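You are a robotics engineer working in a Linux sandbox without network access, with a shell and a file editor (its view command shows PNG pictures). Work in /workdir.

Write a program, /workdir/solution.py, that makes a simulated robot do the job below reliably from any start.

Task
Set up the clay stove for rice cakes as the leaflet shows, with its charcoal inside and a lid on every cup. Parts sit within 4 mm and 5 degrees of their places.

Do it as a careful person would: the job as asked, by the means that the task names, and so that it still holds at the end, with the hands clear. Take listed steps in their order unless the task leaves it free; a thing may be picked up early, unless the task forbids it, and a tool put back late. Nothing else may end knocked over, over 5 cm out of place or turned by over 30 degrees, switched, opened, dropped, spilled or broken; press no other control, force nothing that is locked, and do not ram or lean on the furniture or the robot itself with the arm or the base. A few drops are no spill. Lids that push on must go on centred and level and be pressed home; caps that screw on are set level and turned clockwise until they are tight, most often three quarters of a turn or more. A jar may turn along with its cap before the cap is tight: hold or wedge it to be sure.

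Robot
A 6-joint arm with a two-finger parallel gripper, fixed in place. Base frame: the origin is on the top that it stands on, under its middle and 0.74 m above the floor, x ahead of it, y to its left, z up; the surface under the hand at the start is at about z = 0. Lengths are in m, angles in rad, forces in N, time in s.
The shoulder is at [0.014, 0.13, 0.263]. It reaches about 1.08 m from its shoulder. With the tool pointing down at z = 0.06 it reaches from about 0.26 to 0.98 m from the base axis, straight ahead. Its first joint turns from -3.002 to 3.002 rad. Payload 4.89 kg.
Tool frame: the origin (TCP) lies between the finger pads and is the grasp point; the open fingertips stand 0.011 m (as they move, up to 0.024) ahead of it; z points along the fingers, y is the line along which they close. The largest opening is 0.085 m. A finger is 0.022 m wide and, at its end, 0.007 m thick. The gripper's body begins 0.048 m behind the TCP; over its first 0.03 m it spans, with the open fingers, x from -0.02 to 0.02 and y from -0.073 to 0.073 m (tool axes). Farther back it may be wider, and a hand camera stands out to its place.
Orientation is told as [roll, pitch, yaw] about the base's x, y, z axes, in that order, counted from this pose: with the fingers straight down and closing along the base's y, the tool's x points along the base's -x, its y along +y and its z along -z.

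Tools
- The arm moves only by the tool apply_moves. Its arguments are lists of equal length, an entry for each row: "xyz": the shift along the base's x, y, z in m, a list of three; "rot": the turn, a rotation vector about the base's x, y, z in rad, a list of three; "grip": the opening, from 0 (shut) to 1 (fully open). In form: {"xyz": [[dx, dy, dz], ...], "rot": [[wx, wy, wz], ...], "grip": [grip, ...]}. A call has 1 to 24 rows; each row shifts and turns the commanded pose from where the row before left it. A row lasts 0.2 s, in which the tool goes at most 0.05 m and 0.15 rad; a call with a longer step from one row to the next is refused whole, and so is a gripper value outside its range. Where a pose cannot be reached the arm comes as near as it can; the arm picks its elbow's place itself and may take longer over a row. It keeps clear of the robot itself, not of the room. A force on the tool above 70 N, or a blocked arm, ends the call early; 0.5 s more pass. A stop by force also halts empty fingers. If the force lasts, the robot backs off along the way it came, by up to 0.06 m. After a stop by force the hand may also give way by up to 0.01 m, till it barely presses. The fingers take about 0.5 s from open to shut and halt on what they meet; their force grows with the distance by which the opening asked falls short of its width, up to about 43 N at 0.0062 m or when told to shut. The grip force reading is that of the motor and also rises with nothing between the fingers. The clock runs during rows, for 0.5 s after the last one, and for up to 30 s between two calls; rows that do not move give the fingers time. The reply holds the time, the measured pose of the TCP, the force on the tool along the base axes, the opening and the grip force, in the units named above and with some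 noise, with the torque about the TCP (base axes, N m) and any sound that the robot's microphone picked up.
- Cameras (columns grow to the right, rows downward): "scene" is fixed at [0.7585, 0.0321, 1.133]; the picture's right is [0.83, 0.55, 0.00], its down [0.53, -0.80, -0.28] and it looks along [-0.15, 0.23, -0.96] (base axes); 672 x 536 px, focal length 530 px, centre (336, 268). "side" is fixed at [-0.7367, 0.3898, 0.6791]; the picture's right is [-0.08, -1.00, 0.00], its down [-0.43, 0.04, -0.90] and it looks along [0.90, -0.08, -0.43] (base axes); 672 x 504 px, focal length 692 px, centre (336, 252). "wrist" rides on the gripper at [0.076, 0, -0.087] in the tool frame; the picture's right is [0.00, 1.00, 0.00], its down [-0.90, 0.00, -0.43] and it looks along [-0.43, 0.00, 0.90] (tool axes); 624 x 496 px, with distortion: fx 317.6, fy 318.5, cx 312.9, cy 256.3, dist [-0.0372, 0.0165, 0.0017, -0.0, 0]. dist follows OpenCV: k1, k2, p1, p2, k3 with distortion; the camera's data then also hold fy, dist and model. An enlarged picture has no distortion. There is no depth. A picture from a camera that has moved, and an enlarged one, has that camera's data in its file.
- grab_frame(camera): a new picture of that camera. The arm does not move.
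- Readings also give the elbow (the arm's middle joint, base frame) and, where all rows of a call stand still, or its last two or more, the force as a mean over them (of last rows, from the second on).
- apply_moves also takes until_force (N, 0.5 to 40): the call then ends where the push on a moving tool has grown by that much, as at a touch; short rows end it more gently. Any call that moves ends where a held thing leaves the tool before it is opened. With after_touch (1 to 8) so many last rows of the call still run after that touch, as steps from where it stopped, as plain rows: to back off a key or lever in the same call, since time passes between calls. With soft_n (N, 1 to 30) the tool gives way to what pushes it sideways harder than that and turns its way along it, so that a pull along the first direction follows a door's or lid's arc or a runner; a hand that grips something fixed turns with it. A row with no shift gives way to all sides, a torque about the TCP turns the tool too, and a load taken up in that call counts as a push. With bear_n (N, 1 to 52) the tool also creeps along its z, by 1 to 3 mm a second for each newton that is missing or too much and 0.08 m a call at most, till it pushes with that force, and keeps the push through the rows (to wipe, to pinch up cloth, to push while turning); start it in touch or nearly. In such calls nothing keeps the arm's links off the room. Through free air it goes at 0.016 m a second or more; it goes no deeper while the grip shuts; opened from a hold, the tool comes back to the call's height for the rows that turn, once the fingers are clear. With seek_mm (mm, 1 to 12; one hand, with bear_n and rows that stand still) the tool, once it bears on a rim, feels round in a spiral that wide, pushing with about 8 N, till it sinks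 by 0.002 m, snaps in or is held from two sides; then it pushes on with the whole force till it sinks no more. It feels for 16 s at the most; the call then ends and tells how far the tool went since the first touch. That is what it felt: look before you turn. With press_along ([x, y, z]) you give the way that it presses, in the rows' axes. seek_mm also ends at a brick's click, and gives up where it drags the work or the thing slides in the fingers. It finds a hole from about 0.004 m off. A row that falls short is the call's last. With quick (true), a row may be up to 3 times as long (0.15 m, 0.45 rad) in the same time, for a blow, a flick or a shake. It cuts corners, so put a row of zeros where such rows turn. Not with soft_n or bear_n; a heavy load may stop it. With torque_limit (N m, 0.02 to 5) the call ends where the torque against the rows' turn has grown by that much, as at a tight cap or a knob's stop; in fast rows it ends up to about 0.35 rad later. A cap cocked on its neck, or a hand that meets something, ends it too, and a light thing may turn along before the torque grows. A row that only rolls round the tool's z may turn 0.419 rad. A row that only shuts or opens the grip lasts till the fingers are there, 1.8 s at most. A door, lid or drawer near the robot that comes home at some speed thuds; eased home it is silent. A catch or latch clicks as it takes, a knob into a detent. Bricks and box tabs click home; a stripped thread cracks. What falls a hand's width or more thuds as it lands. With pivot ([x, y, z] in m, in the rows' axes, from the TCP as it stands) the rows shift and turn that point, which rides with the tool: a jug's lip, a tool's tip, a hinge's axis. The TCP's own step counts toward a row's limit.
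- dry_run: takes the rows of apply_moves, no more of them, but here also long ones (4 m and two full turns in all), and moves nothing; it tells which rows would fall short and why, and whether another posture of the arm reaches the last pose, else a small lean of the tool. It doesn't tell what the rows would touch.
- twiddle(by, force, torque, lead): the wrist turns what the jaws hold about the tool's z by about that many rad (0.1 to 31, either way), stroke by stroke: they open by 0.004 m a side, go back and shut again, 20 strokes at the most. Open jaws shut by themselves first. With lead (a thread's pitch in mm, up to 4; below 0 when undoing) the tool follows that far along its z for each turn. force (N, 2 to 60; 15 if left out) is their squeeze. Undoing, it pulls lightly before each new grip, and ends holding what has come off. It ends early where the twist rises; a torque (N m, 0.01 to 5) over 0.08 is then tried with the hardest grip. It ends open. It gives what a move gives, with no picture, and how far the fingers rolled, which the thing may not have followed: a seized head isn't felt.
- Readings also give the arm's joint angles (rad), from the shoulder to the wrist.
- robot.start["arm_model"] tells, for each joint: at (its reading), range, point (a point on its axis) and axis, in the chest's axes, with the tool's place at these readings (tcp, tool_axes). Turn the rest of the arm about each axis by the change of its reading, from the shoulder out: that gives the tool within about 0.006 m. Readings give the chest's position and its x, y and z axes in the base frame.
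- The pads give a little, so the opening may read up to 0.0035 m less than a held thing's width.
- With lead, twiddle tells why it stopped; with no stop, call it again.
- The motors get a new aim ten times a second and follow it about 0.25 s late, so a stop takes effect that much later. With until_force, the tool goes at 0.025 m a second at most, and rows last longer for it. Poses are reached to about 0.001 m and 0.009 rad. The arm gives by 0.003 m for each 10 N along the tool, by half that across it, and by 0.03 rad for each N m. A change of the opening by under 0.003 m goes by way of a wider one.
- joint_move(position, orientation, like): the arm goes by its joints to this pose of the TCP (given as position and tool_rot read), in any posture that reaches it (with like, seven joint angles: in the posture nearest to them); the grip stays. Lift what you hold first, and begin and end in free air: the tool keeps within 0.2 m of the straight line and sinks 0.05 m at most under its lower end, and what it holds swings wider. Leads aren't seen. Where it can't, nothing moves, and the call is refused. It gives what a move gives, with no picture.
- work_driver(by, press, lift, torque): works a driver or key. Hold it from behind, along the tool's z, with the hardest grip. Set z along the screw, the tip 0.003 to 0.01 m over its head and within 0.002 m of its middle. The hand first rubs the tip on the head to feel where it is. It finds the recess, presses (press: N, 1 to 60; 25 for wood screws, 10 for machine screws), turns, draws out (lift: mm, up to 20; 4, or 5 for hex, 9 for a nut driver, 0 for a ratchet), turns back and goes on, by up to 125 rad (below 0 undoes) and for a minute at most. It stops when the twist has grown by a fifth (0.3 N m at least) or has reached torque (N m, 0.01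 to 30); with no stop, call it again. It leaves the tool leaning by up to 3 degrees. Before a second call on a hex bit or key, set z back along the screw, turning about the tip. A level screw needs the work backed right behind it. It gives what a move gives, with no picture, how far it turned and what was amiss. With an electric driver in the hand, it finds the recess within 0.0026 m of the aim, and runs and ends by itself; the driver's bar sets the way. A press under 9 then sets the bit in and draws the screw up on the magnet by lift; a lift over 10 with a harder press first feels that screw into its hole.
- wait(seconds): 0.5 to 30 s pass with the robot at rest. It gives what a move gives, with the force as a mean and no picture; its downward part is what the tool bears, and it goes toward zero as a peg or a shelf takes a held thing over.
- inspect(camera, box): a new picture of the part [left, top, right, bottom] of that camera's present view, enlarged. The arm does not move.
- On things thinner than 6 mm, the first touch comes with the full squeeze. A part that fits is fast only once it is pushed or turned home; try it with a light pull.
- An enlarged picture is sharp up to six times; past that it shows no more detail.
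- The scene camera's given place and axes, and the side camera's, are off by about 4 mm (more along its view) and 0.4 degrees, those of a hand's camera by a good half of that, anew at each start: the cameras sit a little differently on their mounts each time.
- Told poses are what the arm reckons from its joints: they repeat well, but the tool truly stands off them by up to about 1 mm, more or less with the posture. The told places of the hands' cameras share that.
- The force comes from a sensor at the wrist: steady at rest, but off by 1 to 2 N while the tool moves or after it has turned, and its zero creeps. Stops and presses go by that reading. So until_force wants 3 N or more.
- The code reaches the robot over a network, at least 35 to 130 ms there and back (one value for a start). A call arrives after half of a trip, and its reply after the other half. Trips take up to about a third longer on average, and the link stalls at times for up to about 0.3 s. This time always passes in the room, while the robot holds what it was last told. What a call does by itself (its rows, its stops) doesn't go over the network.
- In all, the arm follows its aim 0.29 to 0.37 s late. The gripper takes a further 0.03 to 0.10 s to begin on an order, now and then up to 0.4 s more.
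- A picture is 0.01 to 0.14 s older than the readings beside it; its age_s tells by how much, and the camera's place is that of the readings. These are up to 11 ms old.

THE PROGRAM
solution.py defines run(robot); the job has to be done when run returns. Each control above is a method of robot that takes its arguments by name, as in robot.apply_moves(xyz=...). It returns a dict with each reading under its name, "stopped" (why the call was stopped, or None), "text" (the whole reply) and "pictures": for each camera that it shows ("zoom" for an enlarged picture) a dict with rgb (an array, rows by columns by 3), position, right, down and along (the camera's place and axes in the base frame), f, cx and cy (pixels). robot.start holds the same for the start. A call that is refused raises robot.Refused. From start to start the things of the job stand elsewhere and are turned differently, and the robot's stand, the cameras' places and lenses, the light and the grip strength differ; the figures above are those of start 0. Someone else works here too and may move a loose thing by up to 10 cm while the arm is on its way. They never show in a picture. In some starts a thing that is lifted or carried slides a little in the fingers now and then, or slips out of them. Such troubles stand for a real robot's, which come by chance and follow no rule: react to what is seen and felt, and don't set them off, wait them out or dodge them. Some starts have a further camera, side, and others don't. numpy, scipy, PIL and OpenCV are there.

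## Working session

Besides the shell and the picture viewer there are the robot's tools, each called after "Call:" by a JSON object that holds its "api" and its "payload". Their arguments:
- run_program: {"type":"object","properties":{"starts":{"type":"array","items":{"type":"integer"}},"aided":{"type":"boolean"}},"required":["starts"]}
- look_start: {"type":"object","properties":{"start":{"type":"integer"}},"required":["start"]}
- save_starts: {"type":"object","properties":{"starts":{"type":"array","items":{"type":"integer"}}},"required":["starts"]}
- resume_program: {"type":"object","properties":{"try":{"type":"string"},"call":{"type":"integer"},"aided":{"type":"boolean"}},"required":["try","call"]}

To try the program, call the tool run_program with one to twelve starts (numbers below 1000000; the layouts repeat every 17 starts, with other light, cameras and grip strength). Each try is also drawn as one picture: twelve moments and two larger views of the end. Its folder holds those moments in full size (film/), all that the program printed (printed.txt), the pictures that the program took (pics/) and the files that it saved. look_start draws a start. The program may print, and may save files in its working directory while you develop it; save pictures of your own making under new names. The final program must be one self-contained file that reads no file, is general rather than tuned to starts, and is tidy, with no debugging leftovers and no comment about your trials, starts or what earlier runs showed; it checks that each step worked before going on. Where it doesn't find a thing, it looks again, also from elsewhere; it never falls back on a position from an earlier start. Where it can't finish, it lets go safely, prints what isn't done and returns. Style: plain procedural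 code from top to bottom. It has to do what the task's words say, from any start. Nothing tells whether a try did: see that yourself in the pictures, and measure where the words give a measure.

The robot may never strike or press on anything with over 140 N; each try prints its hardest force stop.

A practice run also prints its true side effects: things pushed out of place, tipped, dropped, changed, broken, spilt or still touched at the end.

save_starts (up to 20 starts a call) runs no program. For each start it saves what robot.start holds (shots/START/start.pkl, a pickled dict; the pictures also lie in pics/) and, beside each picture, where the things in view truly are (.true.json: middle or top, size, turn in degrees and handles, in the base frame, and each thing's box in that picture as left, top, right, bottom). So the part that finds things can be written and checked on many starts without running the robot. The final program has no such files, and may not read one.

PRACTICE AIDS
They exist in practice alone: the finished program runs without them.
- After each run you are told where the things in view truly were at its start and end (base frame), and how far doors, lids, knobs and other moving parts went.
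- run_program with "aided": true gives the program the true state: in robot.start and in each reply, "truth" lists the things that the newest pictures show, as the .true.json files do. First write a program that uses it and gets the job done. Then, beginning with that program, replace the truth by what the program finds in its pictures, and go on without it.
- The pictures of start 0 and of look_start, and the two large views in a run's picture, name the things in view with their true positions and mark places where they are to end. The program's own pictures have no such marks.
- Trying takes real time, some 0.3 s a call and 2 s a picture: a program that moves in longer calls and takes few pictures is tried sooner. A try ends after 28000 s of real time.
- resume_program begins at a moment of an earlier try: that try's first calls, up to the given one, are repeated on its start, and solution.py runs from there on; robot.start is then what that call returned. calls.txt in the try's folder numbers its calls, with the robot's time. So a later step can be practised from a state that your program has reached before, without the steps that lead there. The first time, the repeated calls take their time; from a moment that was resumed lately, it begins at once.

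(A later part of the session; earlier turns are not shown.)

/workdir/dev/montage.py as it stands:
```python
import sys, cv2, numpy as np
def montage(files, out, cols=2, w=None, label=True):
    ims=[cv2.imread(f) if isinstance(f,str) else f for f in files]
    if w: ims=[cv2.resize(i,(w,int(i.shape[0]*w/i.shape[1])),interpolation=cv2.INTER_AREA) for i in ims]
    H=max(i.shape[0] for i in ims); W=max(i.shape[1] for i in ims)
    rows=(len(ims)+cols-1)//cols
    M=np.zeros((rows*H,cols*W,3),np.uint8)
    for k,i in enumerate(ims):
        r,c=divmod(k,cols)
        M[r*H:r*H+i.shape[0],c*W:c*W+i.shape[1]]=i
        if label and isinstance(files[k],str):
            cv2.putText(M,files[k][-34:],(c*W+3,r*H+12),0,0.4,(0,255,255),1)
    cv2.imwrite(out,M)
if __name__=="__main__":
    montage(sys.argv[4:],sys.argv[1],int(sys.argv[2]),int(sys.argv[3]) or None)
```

View /tmp/doors21.png

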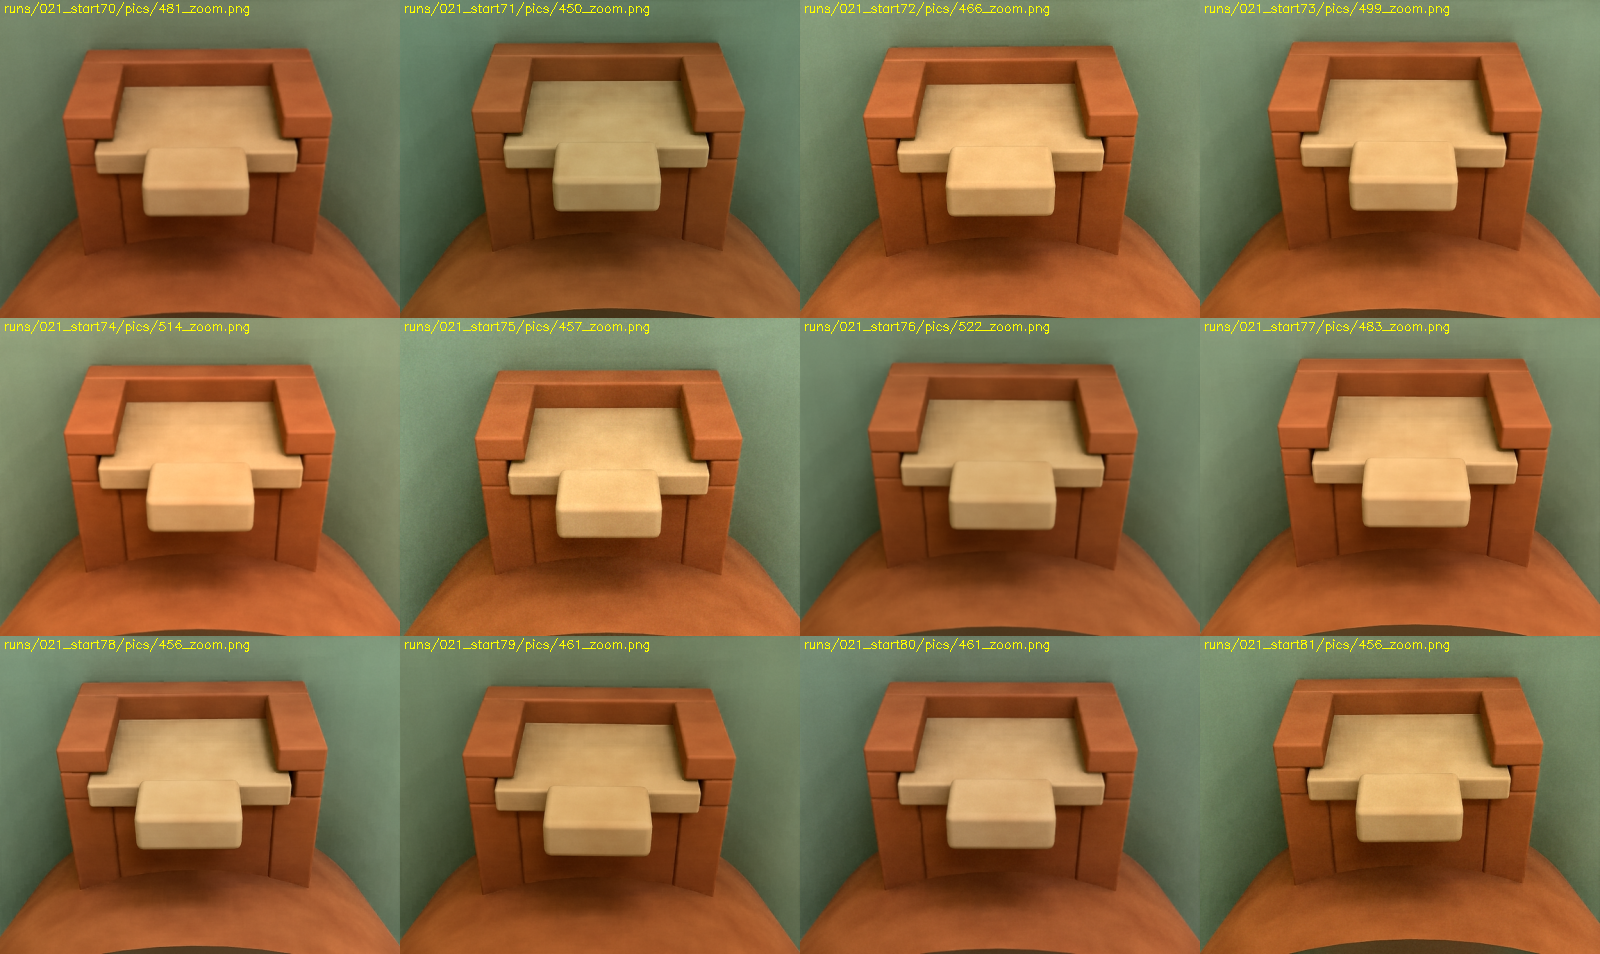

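View /workdir/runs/021_start74/film.png

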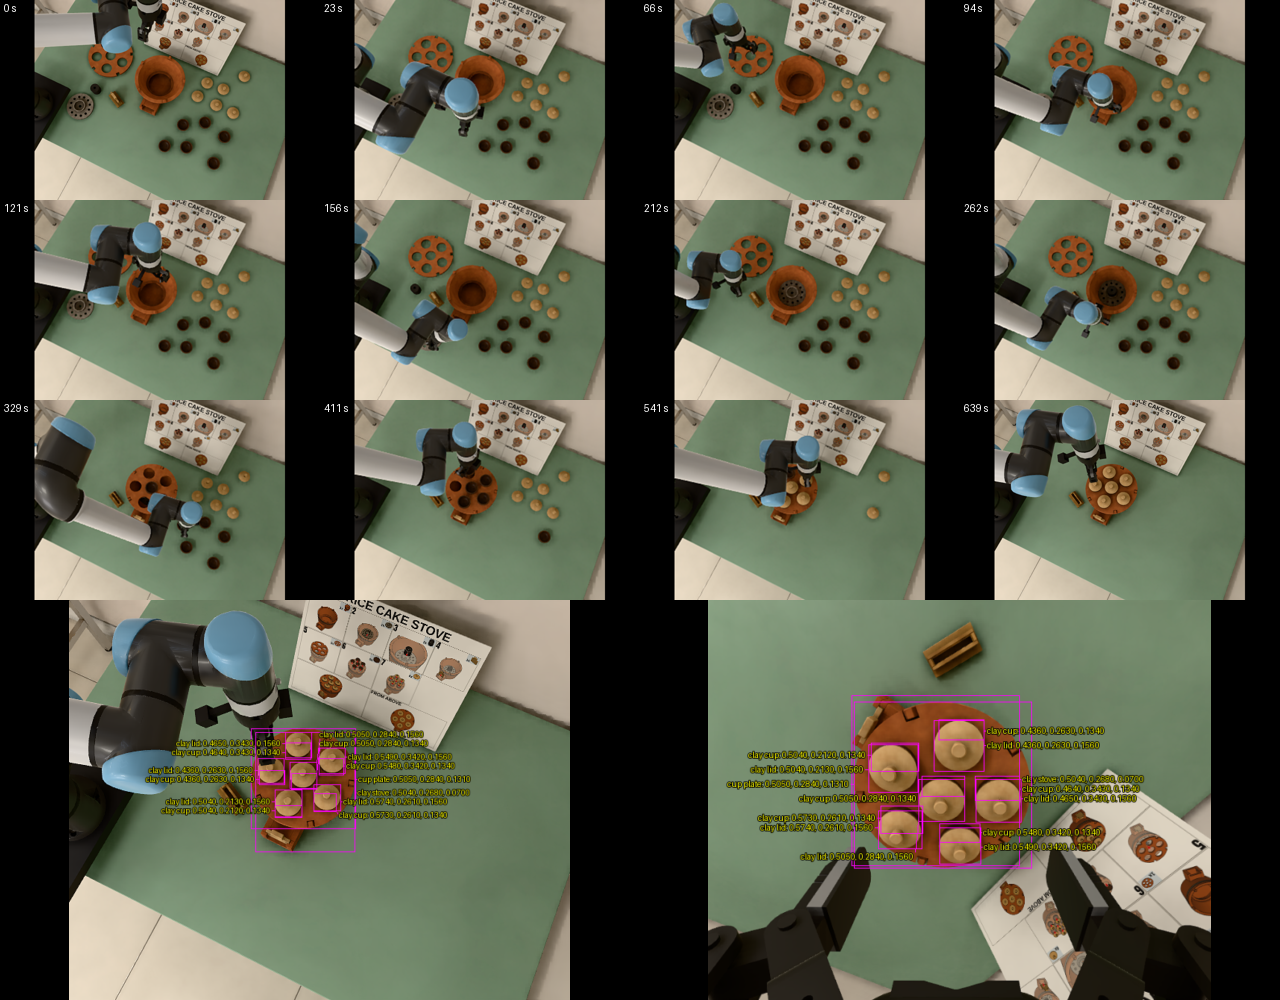

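Call:
{"api": "run_program", "payload": {"starts": [82,84,85,86,10007,20011,123457,234571,345679,456791,567899,987659]}}

```text
start 82: the program ran to its end; ended at 563 s after 437 calls; force stops 0; side effects: none; picture: runs/022_start82/film.png
truly, at the start (base frame, m): clay stove middle [0.542, 0.296, 0.07], turned 3.0 degrees; fire grate middle [0.082, 0.26, 0.012], turned -19.0 degrees; charcoal briquette middle [0.219, 0.178, 0.023], turned -8.0 degrees; cup plate middle [0.285, 0.367, 0.006], turned 2.0 degrees; clay cup middle [0.688, 0.101, 0.012], turned 1.0 degrees; clay lid middle [0.72, 0.375, 0.016], turned 0.0 degrees; clay cup middle [0.747, 0.189, 0.012], turned 44.0 degrees; clay lid middle [0.81, 0.375, 0.016], turned 25.0 degrees; clay cup middle [0.835, 0.076, 0.012], turned 59.0 degrees; clay lid middle [0.9, 0.375, 0.016], turned 50.0 degrees; clay cup middle [0.72, 0.285, 0.012], turned 120.0 degrees; clay lid middle [0.723, 0.464, 0.016], turned 79.0 degrees; clay cup middle [0.81, 0.285, 0.012], turned 160.0 degrees; clay lid middle [0.804, 0.46, 0.016], turned 95.0 degrees; clay cup middle [0.931, 0.197, 0.012], turned -131.0 degrees; clay lid middle [0.899, 0.514, 0.016], turned 104.0 degrees
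truly, at the end (base frame, m): clay stove middle [0.542, 0.296, 0.07], turned 3.0 degrees; fire grate middle [0.542, 0.312, 0.062], turned -27.0 degrees; charcoal briquette middle [0.541, 0.312, 0.083], turned -8.0 degrees; cup plate middle [0.542, 0.311, 0.131], turned 3.0 degrees; clay cup middle [0.543, 0.311, 0.134], turned 1.0 degrees; clay lid middle [0.543, 0.312, 0.156], turned 0.0 degrees; clay cup middle [0.547, 0.24, 0.134], turned 64.0 degrees; clay lid middle [0.613, 0.294, 0.156], turned 24.0 degrees; clay cup middle [0.582, 0.372, 0.134], turned 59.0 degrees; clay lid middle [0.497, 0.367, 0.156], turned 50.0 degrees; clay cup middle [0.612, 0.293, 0.134], turned 120.0 degrees; clay lid middle [0.547, 0.241, 0.156], turned 79.0 degrees; clay cup middle [0.497, 0.367, 0.134], turned 140.0 degrees; clay lid middle [0.583, 0.372, 0.156], turned 95.0 degrees; clay cup middle [0.475, 0.286, 0.134], turned -131.0 degrees; clay lid middle [0.475, 0.286, 0.156], turned 103.0 degrees
The stove is set up.

start 84: the program ran to its end; ended at 605 s after 489 calls; force stops 0; side effects: none; picture: runs/022_start84/film.png
truly, at the start (base frame, m): clay stove middle [0.53, 0.282, 0.07], turned 4.0 degrees; fire grate middle [0.083, 0.23, 0.012], turned -9.0 degrees; charcoal briquette middle [0.326, 0.195, 0.023], turned -25.0 degrees; cup plate middle [0.24, 0.379, 0.006], turned -11.0 degrees; clay cup middle [0.71, 0.187, 0.012], turned 4.0 degrees; clay lid middle [0.704, 0.381, 0.016], turned 3.0 degrees; clay cup middle [0.796, 0.099, 0.012], turned 72.0 degrees; clay lid middle [0.792, 0.376, 0.016], turned 24.0 degrees; clay cup middle [0.914, 0.18, 0.012], turned 72.0 degrees; clay lid middle [0.891, 0.376, 0.016], turned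 31.0 degrees; clay cup middle [0.714, 0.271, 0.012], turned 101.0 degrees; clay lid middle [0.718, 0.463, 0.016], turned 81.0 degrees; clay cup middle [0.806, 0.274, 0.012], turned 155.0 degrees; clay lid middle [0.81, 0.465, 0.016], turned 100.0 degrees; clay cup middle [0.925, 0.286, 0.012], turned -165.0 degrees; clay lid middle [0.908, 0.474, 0.016], turned 151.0 degrees
truly, at the end (base frame, m): clay stove middle [0.53, 0.282, 0.07], turned 4.0 degrees; fire grate middle [0.529, 0.297, 0.062], turned 4.0 degrees; charcoal briquette middle [0.529, 0.297, 0.083], turned -25.0 degrees; cup plate middle [0.529, 0.298, 0.131], turned 4.0 degrees; clay cup middle [0.53, 0.298, 0.134], turned 4.0 degrees; clay lid middle [0.53, 0.298, 0.156], turned 3.0 degrees; clay cup middle [0.599, 0.281, 0.134], turned 72.0 degrees; clay lid middle [0.6, 0.281, 0.156], turned 23.0 degrees; clay cup middle [0.483, 0.353, 0.134], turned 62.0 degrees; clay lid middle [0.483, 0.354, 0.156], turned 31.0 degrees; clay cup middle [0.535, 0.226, 0.134], turned 111.0 degrees; clay lid middle [0.535, 0.226, 0.156], turned 80.0 degrees; clay cup middle [0.567, 0.36, 0.134], turned 155.0 degrees; clay lid middle [0.567, 0.359, 0.156], turned 100.0 degrees; clay cup middle [0.463, 0.271, 0.134], turned -165.0 degrees; clay lid middle [0.463, 0.271, 0.156], turned 152.0 degrees
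The stove is set up.

start 85: the program ran to its end; ended at 604 s after 474 calls; force stops 0; side effects: none; picture: runs/022_start85/film.png
truly, at the start (base frame, m): clay stove middle [0.528, 0.338, 0.07], turned 2.0 degrees; fire grate middle [0.149, 0.197, 0.012], turned 8.0 degrees; charcoal briquette middle [0.27, 0.203, 0.023], turned -5.0 degrees; cup plate middle [0.212, 0.415, 0.006], turned 4.0 degrees; clay cup middle [0.641, 0.066, 0.012], turned -3.0 degrees; clay lid middle [0.711, 0.376, 0.016], turned -5.0 degrees; clay cup middle [0.75, 0.114, 0.012], turned 13.0 degrees; clay lid middle [0.81, 0.375, 0.016], turned 25.0 degrees; clay cup middle [0.907, 0.161, 0.012], turned 47.0 degrees; clay lid middle [0.9, 0.375, 0.016], turned 50.0 degrees; clay cup middle [0.712, 0.271, 0.012], turned 111.0 degrees; clay lid middle [0.707, 0.46, 0.016], turned 79.0 degrees; clay cup middle [0.806, 0.205, 0.012], turned 150.0 degrees; clay lid middle [0.807, 0.467, 0.016], turned 98.0 degrees; clay cup middle [0.897, 0.288, 0.012], turned 179.0 degrees; clay lid middle [0.867, 0.56, 0.016], turned 136.0 degrees
truly, at the end (base frame, m): clay stove middle [0.528, 0.338, 0.07], turned 2.0 degrees; fire grate middle [0.526, 0.354, 0.062], turned 2.0 degrees; charcoal briquette middle [0.526, 0.354, 0.083], turned -5.0 degrees; cup plate middle [0.527, 0.354, 0.131], turned 2.0 degrees; clay cup middle [0.528, 0.354, 0.134], turned -3.0 degrees; clay lid middle [0.528, 0.353, 0.156], turned -5.0 degrees; clay cup middle [0.53, 0.282, 0.134], turned 43.0 degrees; clay lid middle [0.597, 0.334, 0.156], turned 25.0 degrees; clay cup middle [0.483, 0.411, 0.134], turned 37.0 degrees; clay lid middle [0.484, 0.411, 0.156], turned 51.0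 degrees; clay cup middle [0.597, 0.334, 0.134], turned 111.0 degrees; clay lid middle [0.53, 0.282, 0.156], turned 79.0 degrees; clay cup middle [0.568, 0.414, 0.134], turned 150.0 degrees; clay lid middle [0.569, 0.414, 0.156], turned 98.0 degrees; clay cup middle [0.46, 0.329, 0.134], turned 180.0 degrees; clay lid middle [0.46, 0.329, 0.156], turned 135.0 degrees
The stove is set up.

start 86: the program ran to its end; ended at 679 s after 501 calls; force stops 0; side effects: none; picture: runs/022_start86/film.png
truly, at the start (base frame, m): clay stove middle [0.525, 0.294, 0.07], turned 1.0 degrees; fire grate middle [0.088, 0.225, 0.012], turned -19.0 degrees; charcoal briquette middle [0.262, 0.19, 0.023], turned -22.0 degrees; cup plate middle [0.22, 0.385, 0.006], turned 14.0 degrees; clay cup middle [0.705, 0.155, 0.012], turned 8.0 degrees; clay lid middle [0.72, 0.373, 0.016], turned -2.0 degrees; clay cup middle [0.803, 0.096, 0.012], turned 47.0 degrees; clay lid middle [0.81, 0.375, 0.016], turned 25.0 degrees; clay cup middle [0.934, 0.144, 0.012], turned 82.0 degrees; clay lid middle [0.9, 0.375, 0.016], turned 50.0 degrees; clay cup middle [0.699, 0.276, 0.012], turned 114.0 degrees; clay lid middle [0.718, 0.465, 0.016], turned 80.0 degrees; clay cup middle [0.798, 0.283, 0.012], turned 165.0 degrees; clay lid middle [0.805, 0.462, 0.016], turned 99.0 degrees; clay cup middle [0.908, 0.261, 0.012], turned -158.0 degrees; clay lid middle [0.912, 0.544, 0.016], turned 99.0 degrees
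truly, at the end (base frame, m): clay stove middle [0.525, 0.294, 0.07], turned 1.0 degrees; cup plate middle [0.525, 0.309, 0.131], turned 1.0 degrees; clay cup middle [0.526, 0.309, 0.134], turned 8.0 degrees; clay lid middle [0.526, 0.309, 0.156], turned -2.0 degrees; clay cup middle [0.595, 0.288, 0.134], turned 51.0 degrees; clay lid middle [0.596, 0.288, 0.156], turned 25.0 degrees; clay cup middle [0.483, 0.366, 0.134], turned 73.0 degrees; clay lid middle [0.483, 0.366, 0.156], turned 51.0 degrees; clay cup middle [0.527, 0.237, 0.134], turned 114.0 degrees; clay lid middle [0.528, 0.237, 0.156], turned 79.0 degrees; clay cup middle [0.567, 0.368, 0.134], turned 161.0 degrees; clay lid middle [0.566, 0.368, 0.156], turned 99.0 degrees; clay cup middle [0.458, 0.285, 0.134], turned -158.0 degrees; clay lid middle [0.459, 0.285, 0.156], turned 99.0 degrees; air shutter middle [0.527, 0.175, 0.045], turned 1.0 degrees; slotted block middle [0.421, 0.121, 0.01], turned 9.0 degrees
Trouble with the charcoal: stopped in row 14: the held thing left the tool; the commanded pose is now the measured one.
The stove is set up.

start 10007: the program ran to its end; ended at 613 s after 454 calls; force stops 0; side effects: none; picture: runs/022_start10007/film.png
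truly, at the start (base frame, m): clay stove middle [0.54, 0.32, 0.07], turned -1.0 degrees; fire grate middle [0.122, 0.231, 0.012], turned -17.0 degrees; charcoal briquette middle [0.262, 0.187, 0.023], turned -10.0 degrees; cup plate middle [0.22, 0.385, 0.006], turned -3.0 degrees; clay cup middle [0.662, 0.085, 0.012], turned 29.0 degrees; clay lid middle [0.725, 0.371, 0.016], turned -4.0 degrees; clay cup middle [0.787, 0.181, 0.012], turned 58.0 degrees; clay lid middle [0.81, 0.375, 0.016], turned 25.0 degrees; clay cup middle [0.879, 0.112, 0.012], turned 86.0 degrees; clay lid middle [0.9, 0.375, 0.016], turned 50.0 degrees; clay cup middle [0.72, 0.285, 0.012], turned 120.0 degrees; clay lid middle [0.715, 0.463, 0.016], turned 66.0 degrees; clay cup middle [0.81, 0.285, 0.012], turned 160.0 degrees; clay lid middle [0.81, 0.465, 0.016], turned 100.0 degrees; clay cup middle [0.944, 0.234, 0.012], turned -173.0 degrees; clay lid middle [0.943, 0.471, 0.016], turned 131.0 degrees
truly, at the end (base frame, m): clay stove middle [0.54, 0.32, 0.07], turned -1.0 degrees; fire grate middle [0.54, 0.336, 0.062], turned -31.0 degrees; charcoal briquette middle [0.54, 0.336, 0.083], turned -10.0 degrees; cup plate middle [0.54, 0.336, 0.131], turned -1.0 degrees; clay cup middle [0.541, 0.336, 0.134], turned 28.0 degrees; clay lid middle [0.54, 0.337, 0.156], turned -4.0 degrees; clay cup middle [0.608, 0.312, 0.134], turned 58.0 degrees; clay lid middle [0.609, 0.312, 0.156], turned 25.0 degrees; clay cup middle [0.499, 0.395, 0.134], turned 65.0 degrees; clay lid middle [0.499, 0.395, 0.156], turned 50.0 degrees; clay cup middle [0.538, 0.264, 0.134], turned 120.0 degrees; clay lid middle [0.538, 0.264, 0.156], turned 66.0 degrees; clay cup middle [0.584, 0.393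, 0.134], turned 160.0 degrees; clay lid middle [0.583, 0.393, 0.156], turned 100.0 degrees; clay cup middle [0.471, 0.315, 0.134], turned -177.0 degrees; clay lid middle [0.471, 0.315, 0.156], turned 131.0 degrees
The stove is set up.

start 20011: the program ran to its end; ended at 577 s after 446 calls; force stops 0; side effects: none; picture: runs/022_start20011/film.png
truly, at the start (base frame, m): clay stove middle [0.542, 0.261, 0.07], turned -3.0 degrees; fire grate middle [0.129, 0.207, 0.012], turned -4.0 degrees; charcoal briquette middle [0.267, 0.204, 0.023], turned 1.0 degrees; cup plate middle [0.263, 0.365, 0.006], turned 2.0 degrees; clay cup middle [0.72, 0.195, 0.012], turned 0.0 degrees; clay lid middle [0.724, 0.373, 0.016], turned 2.0 degrees; clay cup middle [0.807, 0.09, 0.012], turned 41.0 degrees; clay lid middle [0.81, 0.375, 0.016], turned 25.0 degrees; clay cup middle [0.941, 0.19, 0.012], turned 56.0 degrees; clay lid middle [0.9, 0.375, 0.016], turned 50.0 degrees; clay cup middle [0.72, 0.285, 0.012], turned 120.0 degrees; clay lid middle [0.705, 0.465, 0.016], turned 68.0 degrees; clay cup middle [0.81, 0.285, 0.012], turned 160.0 degrees; clay lid middle [0.798, 0.468, 0.016], turned 81.0 degrees; clay cup middle [0.797, 0.189, 0.012], turned -173.0 degrees; clay lid middle [0.838, 0.555, 0.016], turned 96.0 degrees
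truly, at the end (base frame, m): clay stove middle [0.542, 0.261, 0.07], turned -3.0 degrees; fire grate middle [0.543, 0.276, 0.062], turned -3.0 degrees; cup plate middle [0.543, 0.277, 0.131], turned -3.0 degrees; clay cup middle [0.543, 0.276, 0.134], turned 0.0 degrees; clay lid middle [0.544, 0.277, 0.156], turned 2.0 degrees; clay cup middle [0.61, 0.25, 0.134], turned 41.0 degrees; clay lid middle [0.611, 0.25, 0.156], turned 25.0 degrees; clay cup middle [0.473, 0.259, 0.134], turned 56.0 degrees; clay lid middle [0.505, 0.338, 0.156], turned 50.0 degrees; clay cup middle [0.539, 0.205, 0.134], turned 120.0 degrees; clay lid middle [0.54, 0.206, 0.156], turned 68.0 degrees; clay cup middle [0.505, 0.338, 0.134], turned 129.0 degrees; clay lid middle [0.589, 0.332, 0.156], turned 81.0 degrees; clay cup middle [0.589, 0.332, 0.134], turned -173.0 degrees; clay lid middle [0.473, 0.26, 0.156], turned 96.0 degrees; air shutter middle [0.536, 0.142, 0.045], turned -3.0 degrees
The stove is set up.

start 123457: the program ran to its end; ended at 617 s after 486 calls; force stops 0; side effects: none; picture: runs/022_start123457/film.png
truly, at the start (base frame, m): clay stove middle [0.524, 0.349, 0.07], turned 0.0 degrees; fire grate middle [0.126, 0.225, 0.012], turned -33.0 degrees; charcoal briquette middle [0.329, 0.158, 0.023], turned -36.0 degrees; cup plate middle [0.235, 0.38, 0.006], turned 11.0 degrees; clay cup middle [0.709, 0.173, 0.012], turned -8.0 degrees; clay lid middle [0.708, 0.377, 0.016], turned -3.0 degrees; clay cup middle [0.805, 0.18, 0.012], turned 50.0 degrees; clay lid middle [0.81, 0.375, 0.016], turned 25.0 degrees; clay cup middle [0.951, 0.193, 0.012], turned 60.0 degrees; clay lid middle [0.9, 0.375, 0.016], turned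 50.0 degrees; clay cup middle [0.697, 0.268, 0.012], turned 117.0 degrees; clay lid middle [0.699, 0.468, 0.016], turned 75.0 degrees; clay cup middle [0.802, 0.282, 0.012], turned 161.0 degrees; clay lid middle [0.81, 0.49, 0.016], turned 95.0 degrees; clay cup middle [0.923, 0.285, 0.012], turned -171.0 degrees; clay lid middle [0.921, 0.491, 0.016], turned 146.0 degrees
truly, at the end (base frame, m): clay stove middle [0.524, 0.349, 0.07], turned 0.0 degrees; fire grate middle [0.524, 0.365, 0.062], turned -29.0 degrees; charcoal briquette middle [0.525, 0.365, 0.083], turned -39.0 degrees; cup plate middle [0.525, 0.365, 0.131], turned 0.0 degrees; clay cup middle [0.525, 0.365, 0.134], turned -2.0 degrees; clay lid middle [0.526, 0.365, 0.156], turned -3.0 degrees; clay cup middle [0.594, 0.343, 0.134], turned 55.0 degrees; clay lid middle [0.595, 0.343, 0.156], turned 24.0 degrees; clay cup middle [0.457, 0.342, 0.134], turned 60.0 degrees; clay lid middle [0.484, 0.423, 0.156], turned 50.0 degrees; clay cup middle [0.526, 0.293, 0.134], turned 137.0 degrees; clay lid middle [0.526, 0.293, 0.156], turned 75.0 degrees; clay cup middle [0.567, 0.423, 0.134], turned 165.0 degrees; clay lid middle [0.568, 0.424, 0.156], turned 95.0 degrees; clay cup middle [0.483, 0.423, 0.134], turned 168.0 degrees; clay lid middle [0.458, 0.342, 0.156], turned 145.0 degrees
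Trouble with cup 4: the cup has been moved.
The stove is set up.

start 234571: the program ran to its end; ended at 594 s after 446 calls; force stops 0; side effects: none; picture: runs/022_start234571/film.png
truly, at the start (base frame, m): clay stove middle [0.534, 0.324, 0.07], turned 2.0 degrees; fire grate middle [0.144, 0.198, 0.012], turned 18.0 degrees; charcoal briquette middle [0.337, 0.092, 0.023], turned -20.0 degrees; cup plate middle [0.194, 0.395, 0.006], turned -4.0 degrees; clay cup middle [0.618, 0.132, 0.012], turned -5.0 degrees; clay lid middle [0.72, 0.375, 0.016], turned 0.0 degrees; clay cup middle [0.776, 0.117, 0.012], turned 34.0 degrees; clay lid middle [0.81, 0.375, 0.016], turned 25.0 degrees; clay cup middle [0.937, 0.167, 0.012], turned 110.0 degrees; clay lid middle [0.9, 0.375, 0.016], turned 50.0 degrees; clay cup middle [0.718, 0.255, 0.012], turned 116.0 degrees; clay lid middle [0.722, 0.464, 0.016], turned 82.0 degrees; clay cup middle [0.81, 0.285, 0.012], turned 160.0 degrees; clay lid middle [0.813, 0.463, 0.016], turned 95.0 degrees; clay cup middle [0.911, 0.279, 0.012], turned -154.0 degrees; clay lid middle [0.905, 0.521, 0.016], turned 91.0 degrees
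truly, at the end (base frame, m): clay stove middle [0.534, 0.324, 0.07], turned 2.0 degrees; charcoal briquette middle [0.535, 0.338, 0.083], turned -23.0 degrees; cup plate middle [0.533, 0.339, 0.131], turned 2.0 degrees; clay cup middle [0.534, 0.34, 0.134], turned -5.0 degrees; clay lid middle [0.534, 0.339, 0.156], turned 0.0 degrees; clay cup middle [0.603, 0.32, 0.134], turned 34.0 degrees; clay lid middle [0.603, 0.32, 0.156], turned 25.0 degrees; clay cup middle [0.489, 0.396, 0.134], turned 100.0 degrees; clay lid middle [0.49, 0.396, 0.156], turned 50.0 degrees; clay cup middle [0.536, 0.268, 0.134], turned 136.0 degrees; clay lid middle [0.537, 0.268, 0.156], turned 82.0 degrees; clay cup middle [0.574, 0.4, 0.134], turned 160.0 degrees; clay lid middle [0.574, 0.4, 0.156], turned 91.0 degrees; clay cup middle [0.467, 0.315, 0.134], turned -154.0 degrees; clay lid middle [0.467, 0.314, 0.156], turned 89.0 degrees; air shutter middle [0.539, 0.205, 0.045], turned -178.0 degrees
The stove is set up.

start 345679: the program ran to its end; ended at 541 s after 440 calls; force stops 0; side effects: none; picture: runs/022_start345679/film.png
truly, at the start (base frame, m): clay stove middle [0.525, 0.294, 0.07], turned 1.0 degrees; fire grate middle [0.088, 0.225, 0.012], turned -19.0 degrees; charcoal briquette middle [0.262, 0.19, 0.023], turned -22.0 degrees; cup plate middle [0.22, 0.385, 0.006], turned 14.0 degrees; clay cup middle [0.705, 0.155, 0.012], turned 8.0 degrees; clay lid middle [0.72, 0.373, 0.016], turned -2.0 degrees; clay cup middle [0.803, 0.096, 0.012], turned 47.0 degrees; clay lid middle [0.81, 0.375, 0.016], turned 25.0 degrees; clay cup middle [0.934, 0.144, 0.012], turned 82.0 degrees; clay lid middle [0.9, 0.375, 0.016], turned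 50.0 degrees; clay cup middle [0.699, 0.276, 0.012], turned 114.0 degrees; clay lid middle [0.718, 0.465, 0.016], turned 80.0 degrees; clay cup middle [0.798, 0.283, 0.012], turned 165.0 degrees; clay lid middle [0.805, 0.462, 0.016], turned 99.0 degrees; clay cup middle [0.908, 0.261, 0.012], turned -158.0 degrees; clay lid middle [0.912, 0.544, 0.016], turned 99.0 degrees
truly, at the end (base frame, m): clay stove middle [0.525, 0.294, 0.07], turned 1.0 degrees; fire grate middle [0.526, 0.309, 0.062], turned -29.0 degrees; charcoal briquette middle [0.526, 0.309, 0.083], turned -22.0 degrees; cup plate middle [0.525, 0.31, 0.131], turned 1.0 degrees; clay cup middle [0.525, 0.31, 0.134], turned 8.0 degrees; clay lid middle [0.526, 0.31, 0.156], turned -2.0 degrees; clay cup middle [0.594, 0.289, 0.134], turned 47.0 degrees; clay lid middle [0.594, 0.289, 0.156], turned 25.0 degrees; clay cup middle [0.482, 0.367, 0.134], turned 73.0 degrees; clay lid middle [0.483, 0.367, 0.156], turned 50.0 degrees; clay cup middle [0.527, 0.238, 0.134], turned 115.0 degrees; clay lid middle [0.527, 0.239, 0.156], turned 79.0 degrees; clay cup middle [0.567, 0.369, 0.134], turned 165.0 degrees; clay lid middle [0.568, 0.369, 0.156], turned 100.0 degrees; clay cup middle [0.458, 0.287, 0.134], turned -158.0 degrees; clay lid middle [0.459, 0.287, 0.156], turned 107.0 degrees
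The stove is set up.

start 456791: the program ran to its end; ended at 552 s after 440 calls; force stops 0; side effects: none; picture: runs/022_start456791/film.png
truly, at the start (base frame, m): clay stove middle [0.525, 0.294, 0.07], turned 1.0 degrees; fire grate middle [0.088, 0.225, 0.012], turned -19.0 degrees; charcoal briquette middle [0.262, 0.19, 0.023], turned -22.0 degrees; cup plate middle [0.22, 0.385, 0.006], turned 14.0 degrees; clay cup middle [0.705, 0.155, 0.012], turned 8.0 degrees; clay lid middle [0.72, 0.373, 0.016], turned -2.0 degrees; clay cup middle [0.803, 0.096, 0.012], turned 47.0 degrees; clay lid middle [0.81, 0.375, 0.016], turned 25.0 degrees; clay cup middle [0.934, 0.144, 0.012], turned 82.0 degrees; clay lid middle [0.9, 0.375, 0.016], turned 50.0 degrees; clay cup middle [0.699, 0.276, 0.012], turned 114.0 degrees; clay lid middle [0.718, 0.465, 0.016], turned 80.0 degrees; clay cup middle [0.798, 0.283, 0.012], turned 165.0 degrees; clay lid middle [0.805, 0.462, 0.016], turned 99.0 degrees; clay cup middle [0.908, 0.261, 0.012], turned -158.0 degrees; clay lid middle [0.912, 0.544, 0.016], turned 99.0 degrees
truly, at the end (base frame, m): clay stove middle [0.525, 0.294, 0.07], turned 1.0 degrees; fire grate middle [0.525, 0.309, 0.062], turned -29.0 degrees; charcoal briquette middle [0.525, 0.31, 0.083], turned -22.0 degrees; cup plate middle [0.525, 0.309, 0.131], turned 1.0 degrees; clay cup middle [0.526, 0.309, 0.134], turned 8.0 degrees; clay lid middle [0.526, 0.31, 0.156], turned -2.0 degrees; clay cup middle [0.595, 0.288, 0.134], turned 47.0 degrees; clay lid middle [0.595, 0.288, 0.156], turned 25.0 degrees; clay cup middle [0.458, 0.286, 0.134], turned 83.0 degrees; clay lid middle [0.482, 0.367, 0.156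], turned 51.0 degrees; clay cup middle [0.527, 0.237, 0.134], turned 115.0 degrees; clay lid middle [0.528, 0.237, 0.156], turned 74.0 degrees; clay cup middle [0.567, 0.369, 0.134], turned 165.0 degrees; clay lid middle [0.567, 0.368, 0.156], turned 100.0 degrees; clay cup middle [0.482, 0.367, 0.134], turned -174.0 degrees; clay lid middle [0.459, 0.286, 0.156], turned 99.0 degrees
The stove is set up.

start 567899: the program ran to its end; ended at 573 s after 438 calls; force stops 0; side effects: none; picture: runs/022_start567899/film.png
truly, at the start (base frame, m): clay stove middle [0.542, 0.296, 0.07], turned 3.0 degrees; fire grate middle [0.082, 0.26, 0.012], turned -19.0 degrees; charcoal briquette middle [0.219, 0.178, 0.023], turned -8.0 degrees; cup plate middle [0.285, 0.367, 0.006], turned 2.0 degrees; clay cup middle [0.688, 0.101, 0.012], turned 1.0 degrees; clay lid middle [0.72, 0.375, 0.016], turned 0.0 degrees; clay cup middle [0.747, 0.189, 0.012], turned 44.0 degrees; clay lid middle [0.81, 0.375, 0.016], turned 25.0 degrees; clay cup middle [0.835, 0.076, 0.012], turned 59.0 degrees; clay lid middle [0.9, 0.375, 0.016], turned 50.0 degrees; clay cup middle [0.72, 0.285, 0.012], turned 120.0 degrees; clay lid middle [0.723, 0.464, 0.016], turned 79.0 degrees; clay cup middle [0.81, 0.285, 0.012], turned 160.0 degrees; clay lid middle [0.804, 0.46, 0.016], turned 95.0 degrees; clay cup middle [0.931, 0.197, 0.012], turned -131.0 degrees; clay lid middle [0.899, 0.514, 0.016], turned 104.0 degrees
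truly, at the end (base frame, m): clay stove middle [0.542, 0.296, 0.07], turned 3.0 degrees; fire grate middle [0.541, 0.312, 0.062], turned -27.0 degrees; charcoal briquette middle [0.541, 0.312, 0.083], turned -8.0 degrees; cup plate middle [0.541, 0.311, 0.131], turned 3.0 degrees; clay cup middle [0.542, 0.312, 0.134], turned 1.0 degrees; clay lid middle [0.542, 0.312, 0.156], turned 0.0 degrees; clay cup middle [0.545, 0.239, 0.134], turned 65.0 degrees; clay lid middle [0.61, 0.293, 0.156], turned 25.0 degrees; clay cup middle [0.581, 0.372, 0.134], turned 59.0 degrees; clay lid middle [0.496, 0.368, 0.156], turned 50.0 degrees; clay cup middle [0.611, 0.293, 0.134], turned 119.0 degrees; clay lid middle [0.545, 0.239, 0.156], turned 78.0 degrees; clay cup middle [0.496, 0.368, 0.134], turned 139.0 degrees; clay lid middle [0.582, 0.372, 0.156], turned 94.0 degrees; clay cup middle [0.474, 0.285, 0.134], turned -131.0 degrees; clay lid middle [0.475, 0.286, 0.156], turned 103.0 degrees
The stove is set up.

start 987659: the program ran to its end; ended at 550 s after 439 calls; force stops 0; side effects: none; picture: runs/022_start987659/film.png
truly, at the start (base frame, m): clay stove middle [0.534, 0.29, 0.07], turned 2.0 degrees; fire grate middle [0.083, 0.243, 0.012], turned -31.0 degrees; charcoal briquette middle [0.311, 0.102, 0.023], turned -33.0 degrees; cup plate middle [0.2, 0.401, 0.006], turned 14.0 degrees; clay cup middle [0.673, 0.093, 0.012], turned 13.0 degrees; clay lid middle [0.708, 0.377, 0.016], turned 1.0 degrees; clay cup middle [0.792, 0.135, 0.012], turned 62.0 degrees; clay lid middle [0.81, 0.375, 0.016], turned 25.0 degrees; clay cup middle [0.901, 0.175, 0.012], turned 89.0 degrees; clay lid middle [0.9, 0.375, 0.016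], turned 50.0 degrees; clay cup middle [0.72, 0.287, 0.012], turned 113.0 degrees; clay lid middle [0.721, 0.463, 0.016], turned 77.0 degrees; clay cup middle [0.81, 0.285, 0.012], turned 160.0 degrees; clay lid middle [0.81, 0.465, 0.016], turned 100.0 degrees; clay cup middle [0.948, 0.269, 0.012], turned -137.0 degrees; clay lid middle [0.896, 0.557, 0.016], turned 150.0 degrees
truly, at the end (base frame, m): clay stove middle [0.534, 0.29, 0.07], turned 2.0 degrees; fire grate middle [0.534, 0.305, 0.062], turned -28.0 degrees; charcoal briquette middle [0.534, 0.305, 0.083], turned -33.0 degrees; cup plate middle [0.534, 0.306, 0.131], turned 2.0 degrees; clay cup middle [0.534, 0.306, 0.134], turned 13.0 degrees; clay lid middle [0.535, 0.306, 0.156], turned 1.0 degrees; clay cup middle [0.603, 0.286, 0.134], turned 62.0 degrees; clay lid middle [0.603, 0.286, 0.156], turned 24.0 degrees; clay cup middle [0.489, 0.362, 0.134], turned 78.0 degrees; clay lid middle [0.488, 0.362, 0.156], turned 50.0 degrees; clay cup middle [0.537, 0.234, 0.134], turned 113.0 degrees; clay lid middle [0.537, 0.234, 0.156], turned 77.0 degrees; clay cup middle [0.574, 0.366, 0.134], turned 160.0 degrees; clay lid middle [0.574, 0.366, 0.156], turned 100.0 degrees; clay cup middle [0.467, 0.281, 0.134], turned -138.0 degrees; clay lid middle [0.467, 0.281, 0.156], turned 150.0 degrees
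The stove is set up.
```

```bash
cd /workdir && cmp solution.py dev/final_v5.py && echo same && wc solution.py && F=""; for d in runs/022_*; do F="$F $(ls $d/pics/*.png | sort | tail -7 | head -1)"; done; echo $F; python3 dev/montage.py /tmp/doors22.png 4 400 $F
```

```text
same
 1636 10051 78253 solution.py
runs/022_start10007/pics/474_zoom.png runs/022_start123457/pics/506_zoom.png runs/022_start20011/pics/465_zoom.png runs/022_start234571/pics/464_zoom.png runs/022_start345679/pics/457_zoom.png runs/022_start456791/pics/457_zoom.png runs/022_start567899/pics/455_zoom.png runs/022_start82/pics/454_zoom.png runs/022_start84/pics/508_zoom.png runs/022_start85/pics/494_zoom.png runs/022_start86/pics/521_zoom.png runs/022_start987659/pics/456_zoom.png
```

View /tmp/doors22.png

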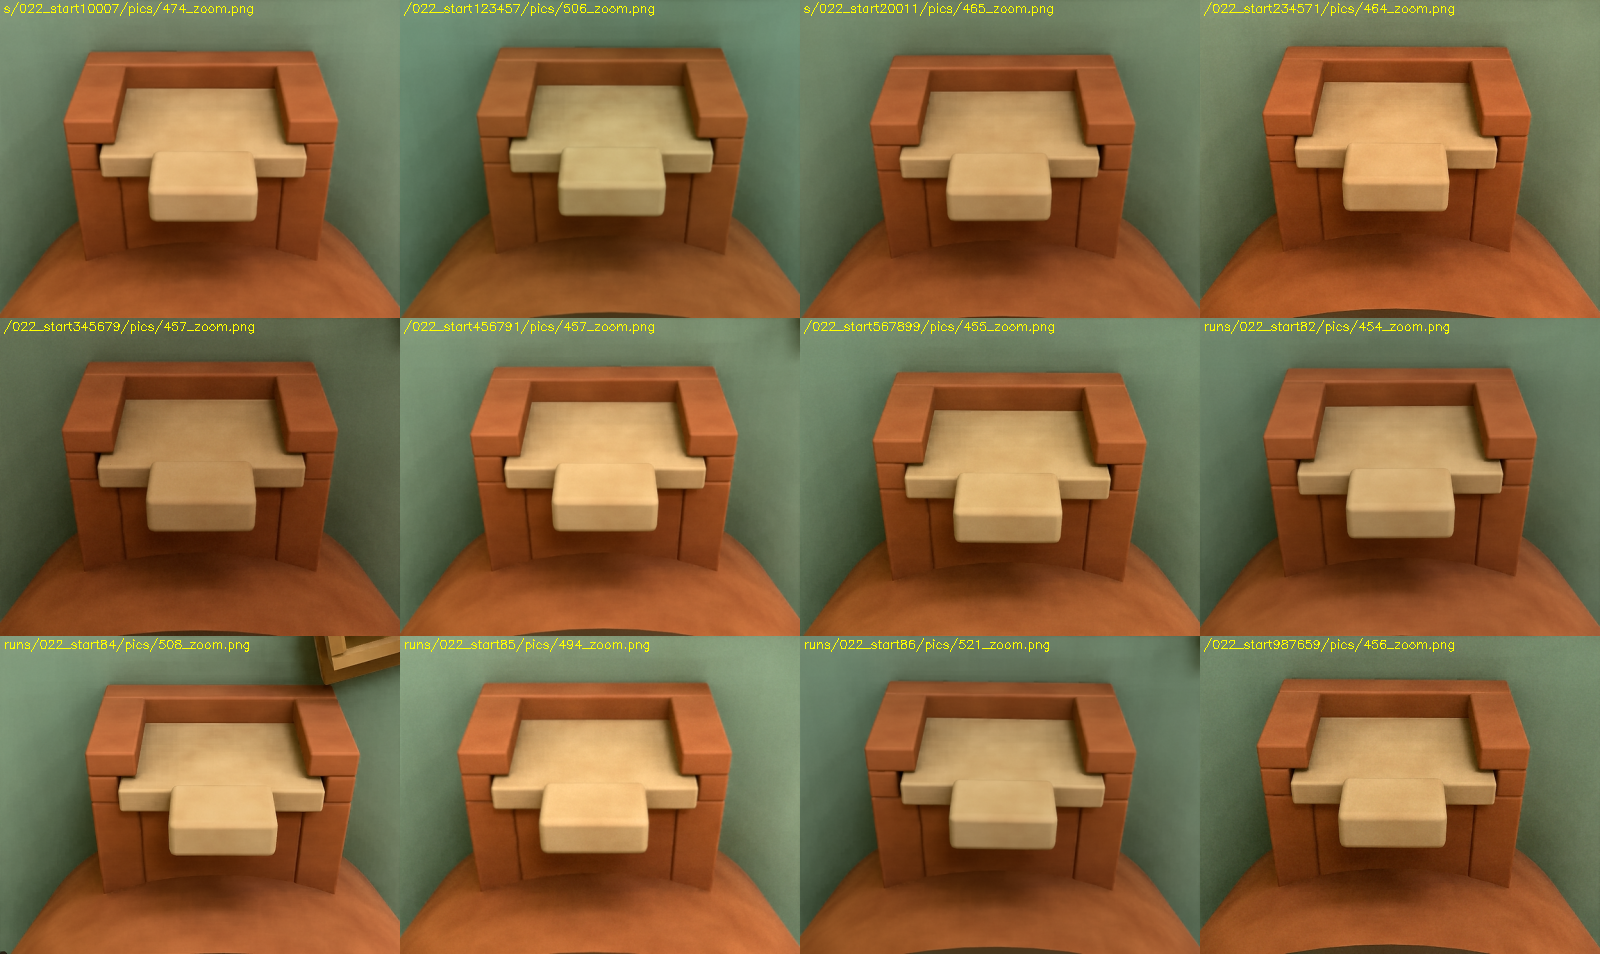

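```bash
cd /workdir && for s in 86 20011 234571; do echo "== $s"; cat runs/022_start$s/printed.txt | head -40; ls runs/022_start$s/film; ls runs/022_start$s/pics/*.png | head -90 | xargs -n1 basename | tr '\n' ' '; echo; done
```

```text
== 86
Trouble with the charcoal: stopped in row 14: the held thing left the tool; the commanded pose is now the measured one.
The stove is set up.
00_0s.png
01_21s.png
02_63s.png
03_92s.png
04_118s.png
05_153s.png
06_215s.png
07_271s.png
08_340s.png
09_422s.png
10_551s.png
11_679s.png
000_scene.png 000_side.png 000_wrist.png 005_wrist.png 008_wrist.png 012_wrist.png 015_wrist.png 019_wrist.png 022_wrist.png 026_wrist.png 029_wrist.png 033_wrist.png 036_wrist.png 041_wrist.png 042_zoom.png 048_zoom.png 051_zoom.png 056_zoom.png 060_zoom.png 066_zoom.png 071_zoom.png 077_zoom.png 085_wrist.png 086_zoom.png 091_wrist.png 092_zoom.png 096_zoom.png 105_zoom.png 111_zoom.png 117_wrist.png 118_zoom.png 121_zoom.png 134_wrist.png 140_zoom.png 151_zoom.png 159_zoom.png 166_zoom.png 171_zoom.png 176_zoom.png 181_zoom.png 186_wrist.png 187_zoom.png 190_zoom.png 197_zoom.png 203_zoom.png 208_wrist.png 209_zoom.png 215_wrist.png 216_zoom.png 219_zoom.png 226_zoom.png 231_zoom.png 235_wrist.png 236_zoom.png 240_zoom.png 245_zoom.png 251_zoom.png 256_wrist.png 257_zoom.png 260_zoom.png 267_zoom.png 272_zoom.png 277_wrist.png 278_zoom.png 282_zoom.png 288_zoom.png 293_zoom.png 298_wrist.png 299_zoom.png 302_zoom.png 308_zoom.png 313_zoom.png 319_wrist.png 320_zoom.png 323_zoom.png 329_zoom.png 335_zoom.png 339_wrist.png 340_zoom.png 343_zoom.png 350_zoom.png 356_zoom.png 360_wrist.png 361_zoom.png 364_zoom.png 372_zoom.png 377_zoom.png 382_wrist.png 383_zoom.png 386_zoom.png 
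== 20011
The stove is set up.
00_0s.png
01_22s.png
02_52s.png
03_89s.png
04_114s.png
05_146s.png
06_187s.png
07_234s.png
08_290s.png
09_381s.png
10_478s.png
11_577s.png
000_scene.png 000_side.png 000_wrist.png 004_wrist.png 008_wrist.png 011_wrist.png 014_wrist.png 018_wrist.png 021_wrist.png 025_wrist.png 028_wrist.png 032_wrist.png 036_wrist.png 041_wrist.png 042_zoom.png 048_zoom.png 051_zoom.png 056_zoom.png 060_zoom.png 066_zoom.png 071_zoom.png 077_zoom.png 085_wrist.png 086_zoom.png 091_wrist.png 092_zoom.png 096_zoom.png 105_zoom.png 111_zoom.png 117_wrist.png 118_zoom.png 122_zoom.png 129_zoom.png 134_zoom.png 140_wrist.png 145_wrist.png 146_zoom.png 152_wrist.png 153_zoom.png 157_zoom.png 164_zoom.png 169_zoom.png 175_wrist.png 176_zoom.png 179_zoom.png 185_zoom.png 191_zoom.png 196_wrist.png 197_zoom.png 201_zoom.png 207_zoom.png 213_zoom.png 218_wrist.png 219_zoom.png 223_zoom.png 229_zoom.png 235_zoom.png 241_wrist.png 242_zoom.png 246_zoom.png 252_zoom.png 257_zoom.png 263_wrist.png 264_zoom.png 267_zoom.png 273_zoom.png 279_zoom.png 284_wrist.png 285_zoom.png 288_zoom.png 295_zoom.png 300_zoom.png 305_wrist.png 306_zoom.png 309_zoom.png 316_zoom.png 322_zoom.png 327_wrist.png 328_zoom.png 331_zoom.png 336_zoom.png 342_zoom.png 347_wrist.png 348_zoom.png 351_zoom.png 358_zoom.png 363_zoom.png 368_wrist.png 369_zoom.png 372_zoom.png 
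== 234571
The stove is set up.
00_0s.png
01_22s.png
02_56s.png
03_94s.png
04_123s.png
05_156s.png
06_198s.png
07_246s.png
08_307s.png
09_405s.png
10_503s.png
11_594s.png
000_scene.png 000_side.png 000_wrist.png 004_wrist.png 008_wrist.png 011_wrist.png 015_wrist.png 018_wrist.png 022_wrist.png 025_wrist.png 029_wrist.png 032_wrist.png 036_wrist.png 039_wrist.png 044_wrist.png 045_zoom.png 051_zoom.png 055_zoom.png 060_zoom.png 063_zoom.png 069_zoom.png 074_zoom.png 080_zoom.png 086_wrist.png 087_zoom.png 093_wrist.png 094_zoom.png 097_zoom.png 108_zoom.png 114_zoom.png 120_wrist.png 121_zoom.png 124_zoom.png 132_zoom.png 137_zoom.png 143_wrist.png 144_zoom.png 150_wrist.png 151_zoom.png 154_zoom.png 164_zoom.png 170_zoom.png 175_wrist.png 176_zoom.png 180_zoom.png 185_zoom.png 191_zoom.png 196_wrist.png 197_zoom.png 201_zoom.png 207_zoom.png 213_zoom.png 218_wrist.png 219_zoom.png 223_zoom.png 229_zoom.png 234_zoom.png 239_wrist.png 240_zoom.png 243_zoom.png 250_zoom.png 255_zoom.png 260_wrist.png 261_zoom.png 265_zoom.png 271_zoom.png 276_zoom.png 281_wrist.png 282_zoom.png 285_zoom.png 292_zoom.png 298_zoom.png 302_wrist.png 303_zoom.png 306_zoom.png 314_zoom.png 319_zoom.png 324_wrist.png 325_zoom.png 329_zoom.png 334_zoom.png 339_zoom.png 345_wrist.png 346_zoom.png 349_zoom.png 355_zoom.png 360_zoom.png 366_wrist.png 367_zoom.png 370_zoom.png 
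```

```bash
cd /workdir && a=runs/022_start86/pics; b=runs/022_start20011/pics; c=runs/022_start234571/pics; python3 dev/montage.py /tmp/inside22.png 4 400 $a/111_zoom.png $a/176_zoom.png $a/181_zoom.png $a/226_zoom.png $b/111_zoom.png $b/134_zoom.png $b/140_wrist.png $b/185_zoom.png $c/114_zoom.png $c/137_zoom.png $c/143_wrist.png $c/185_zoom.png
```

```text
(no output)
```

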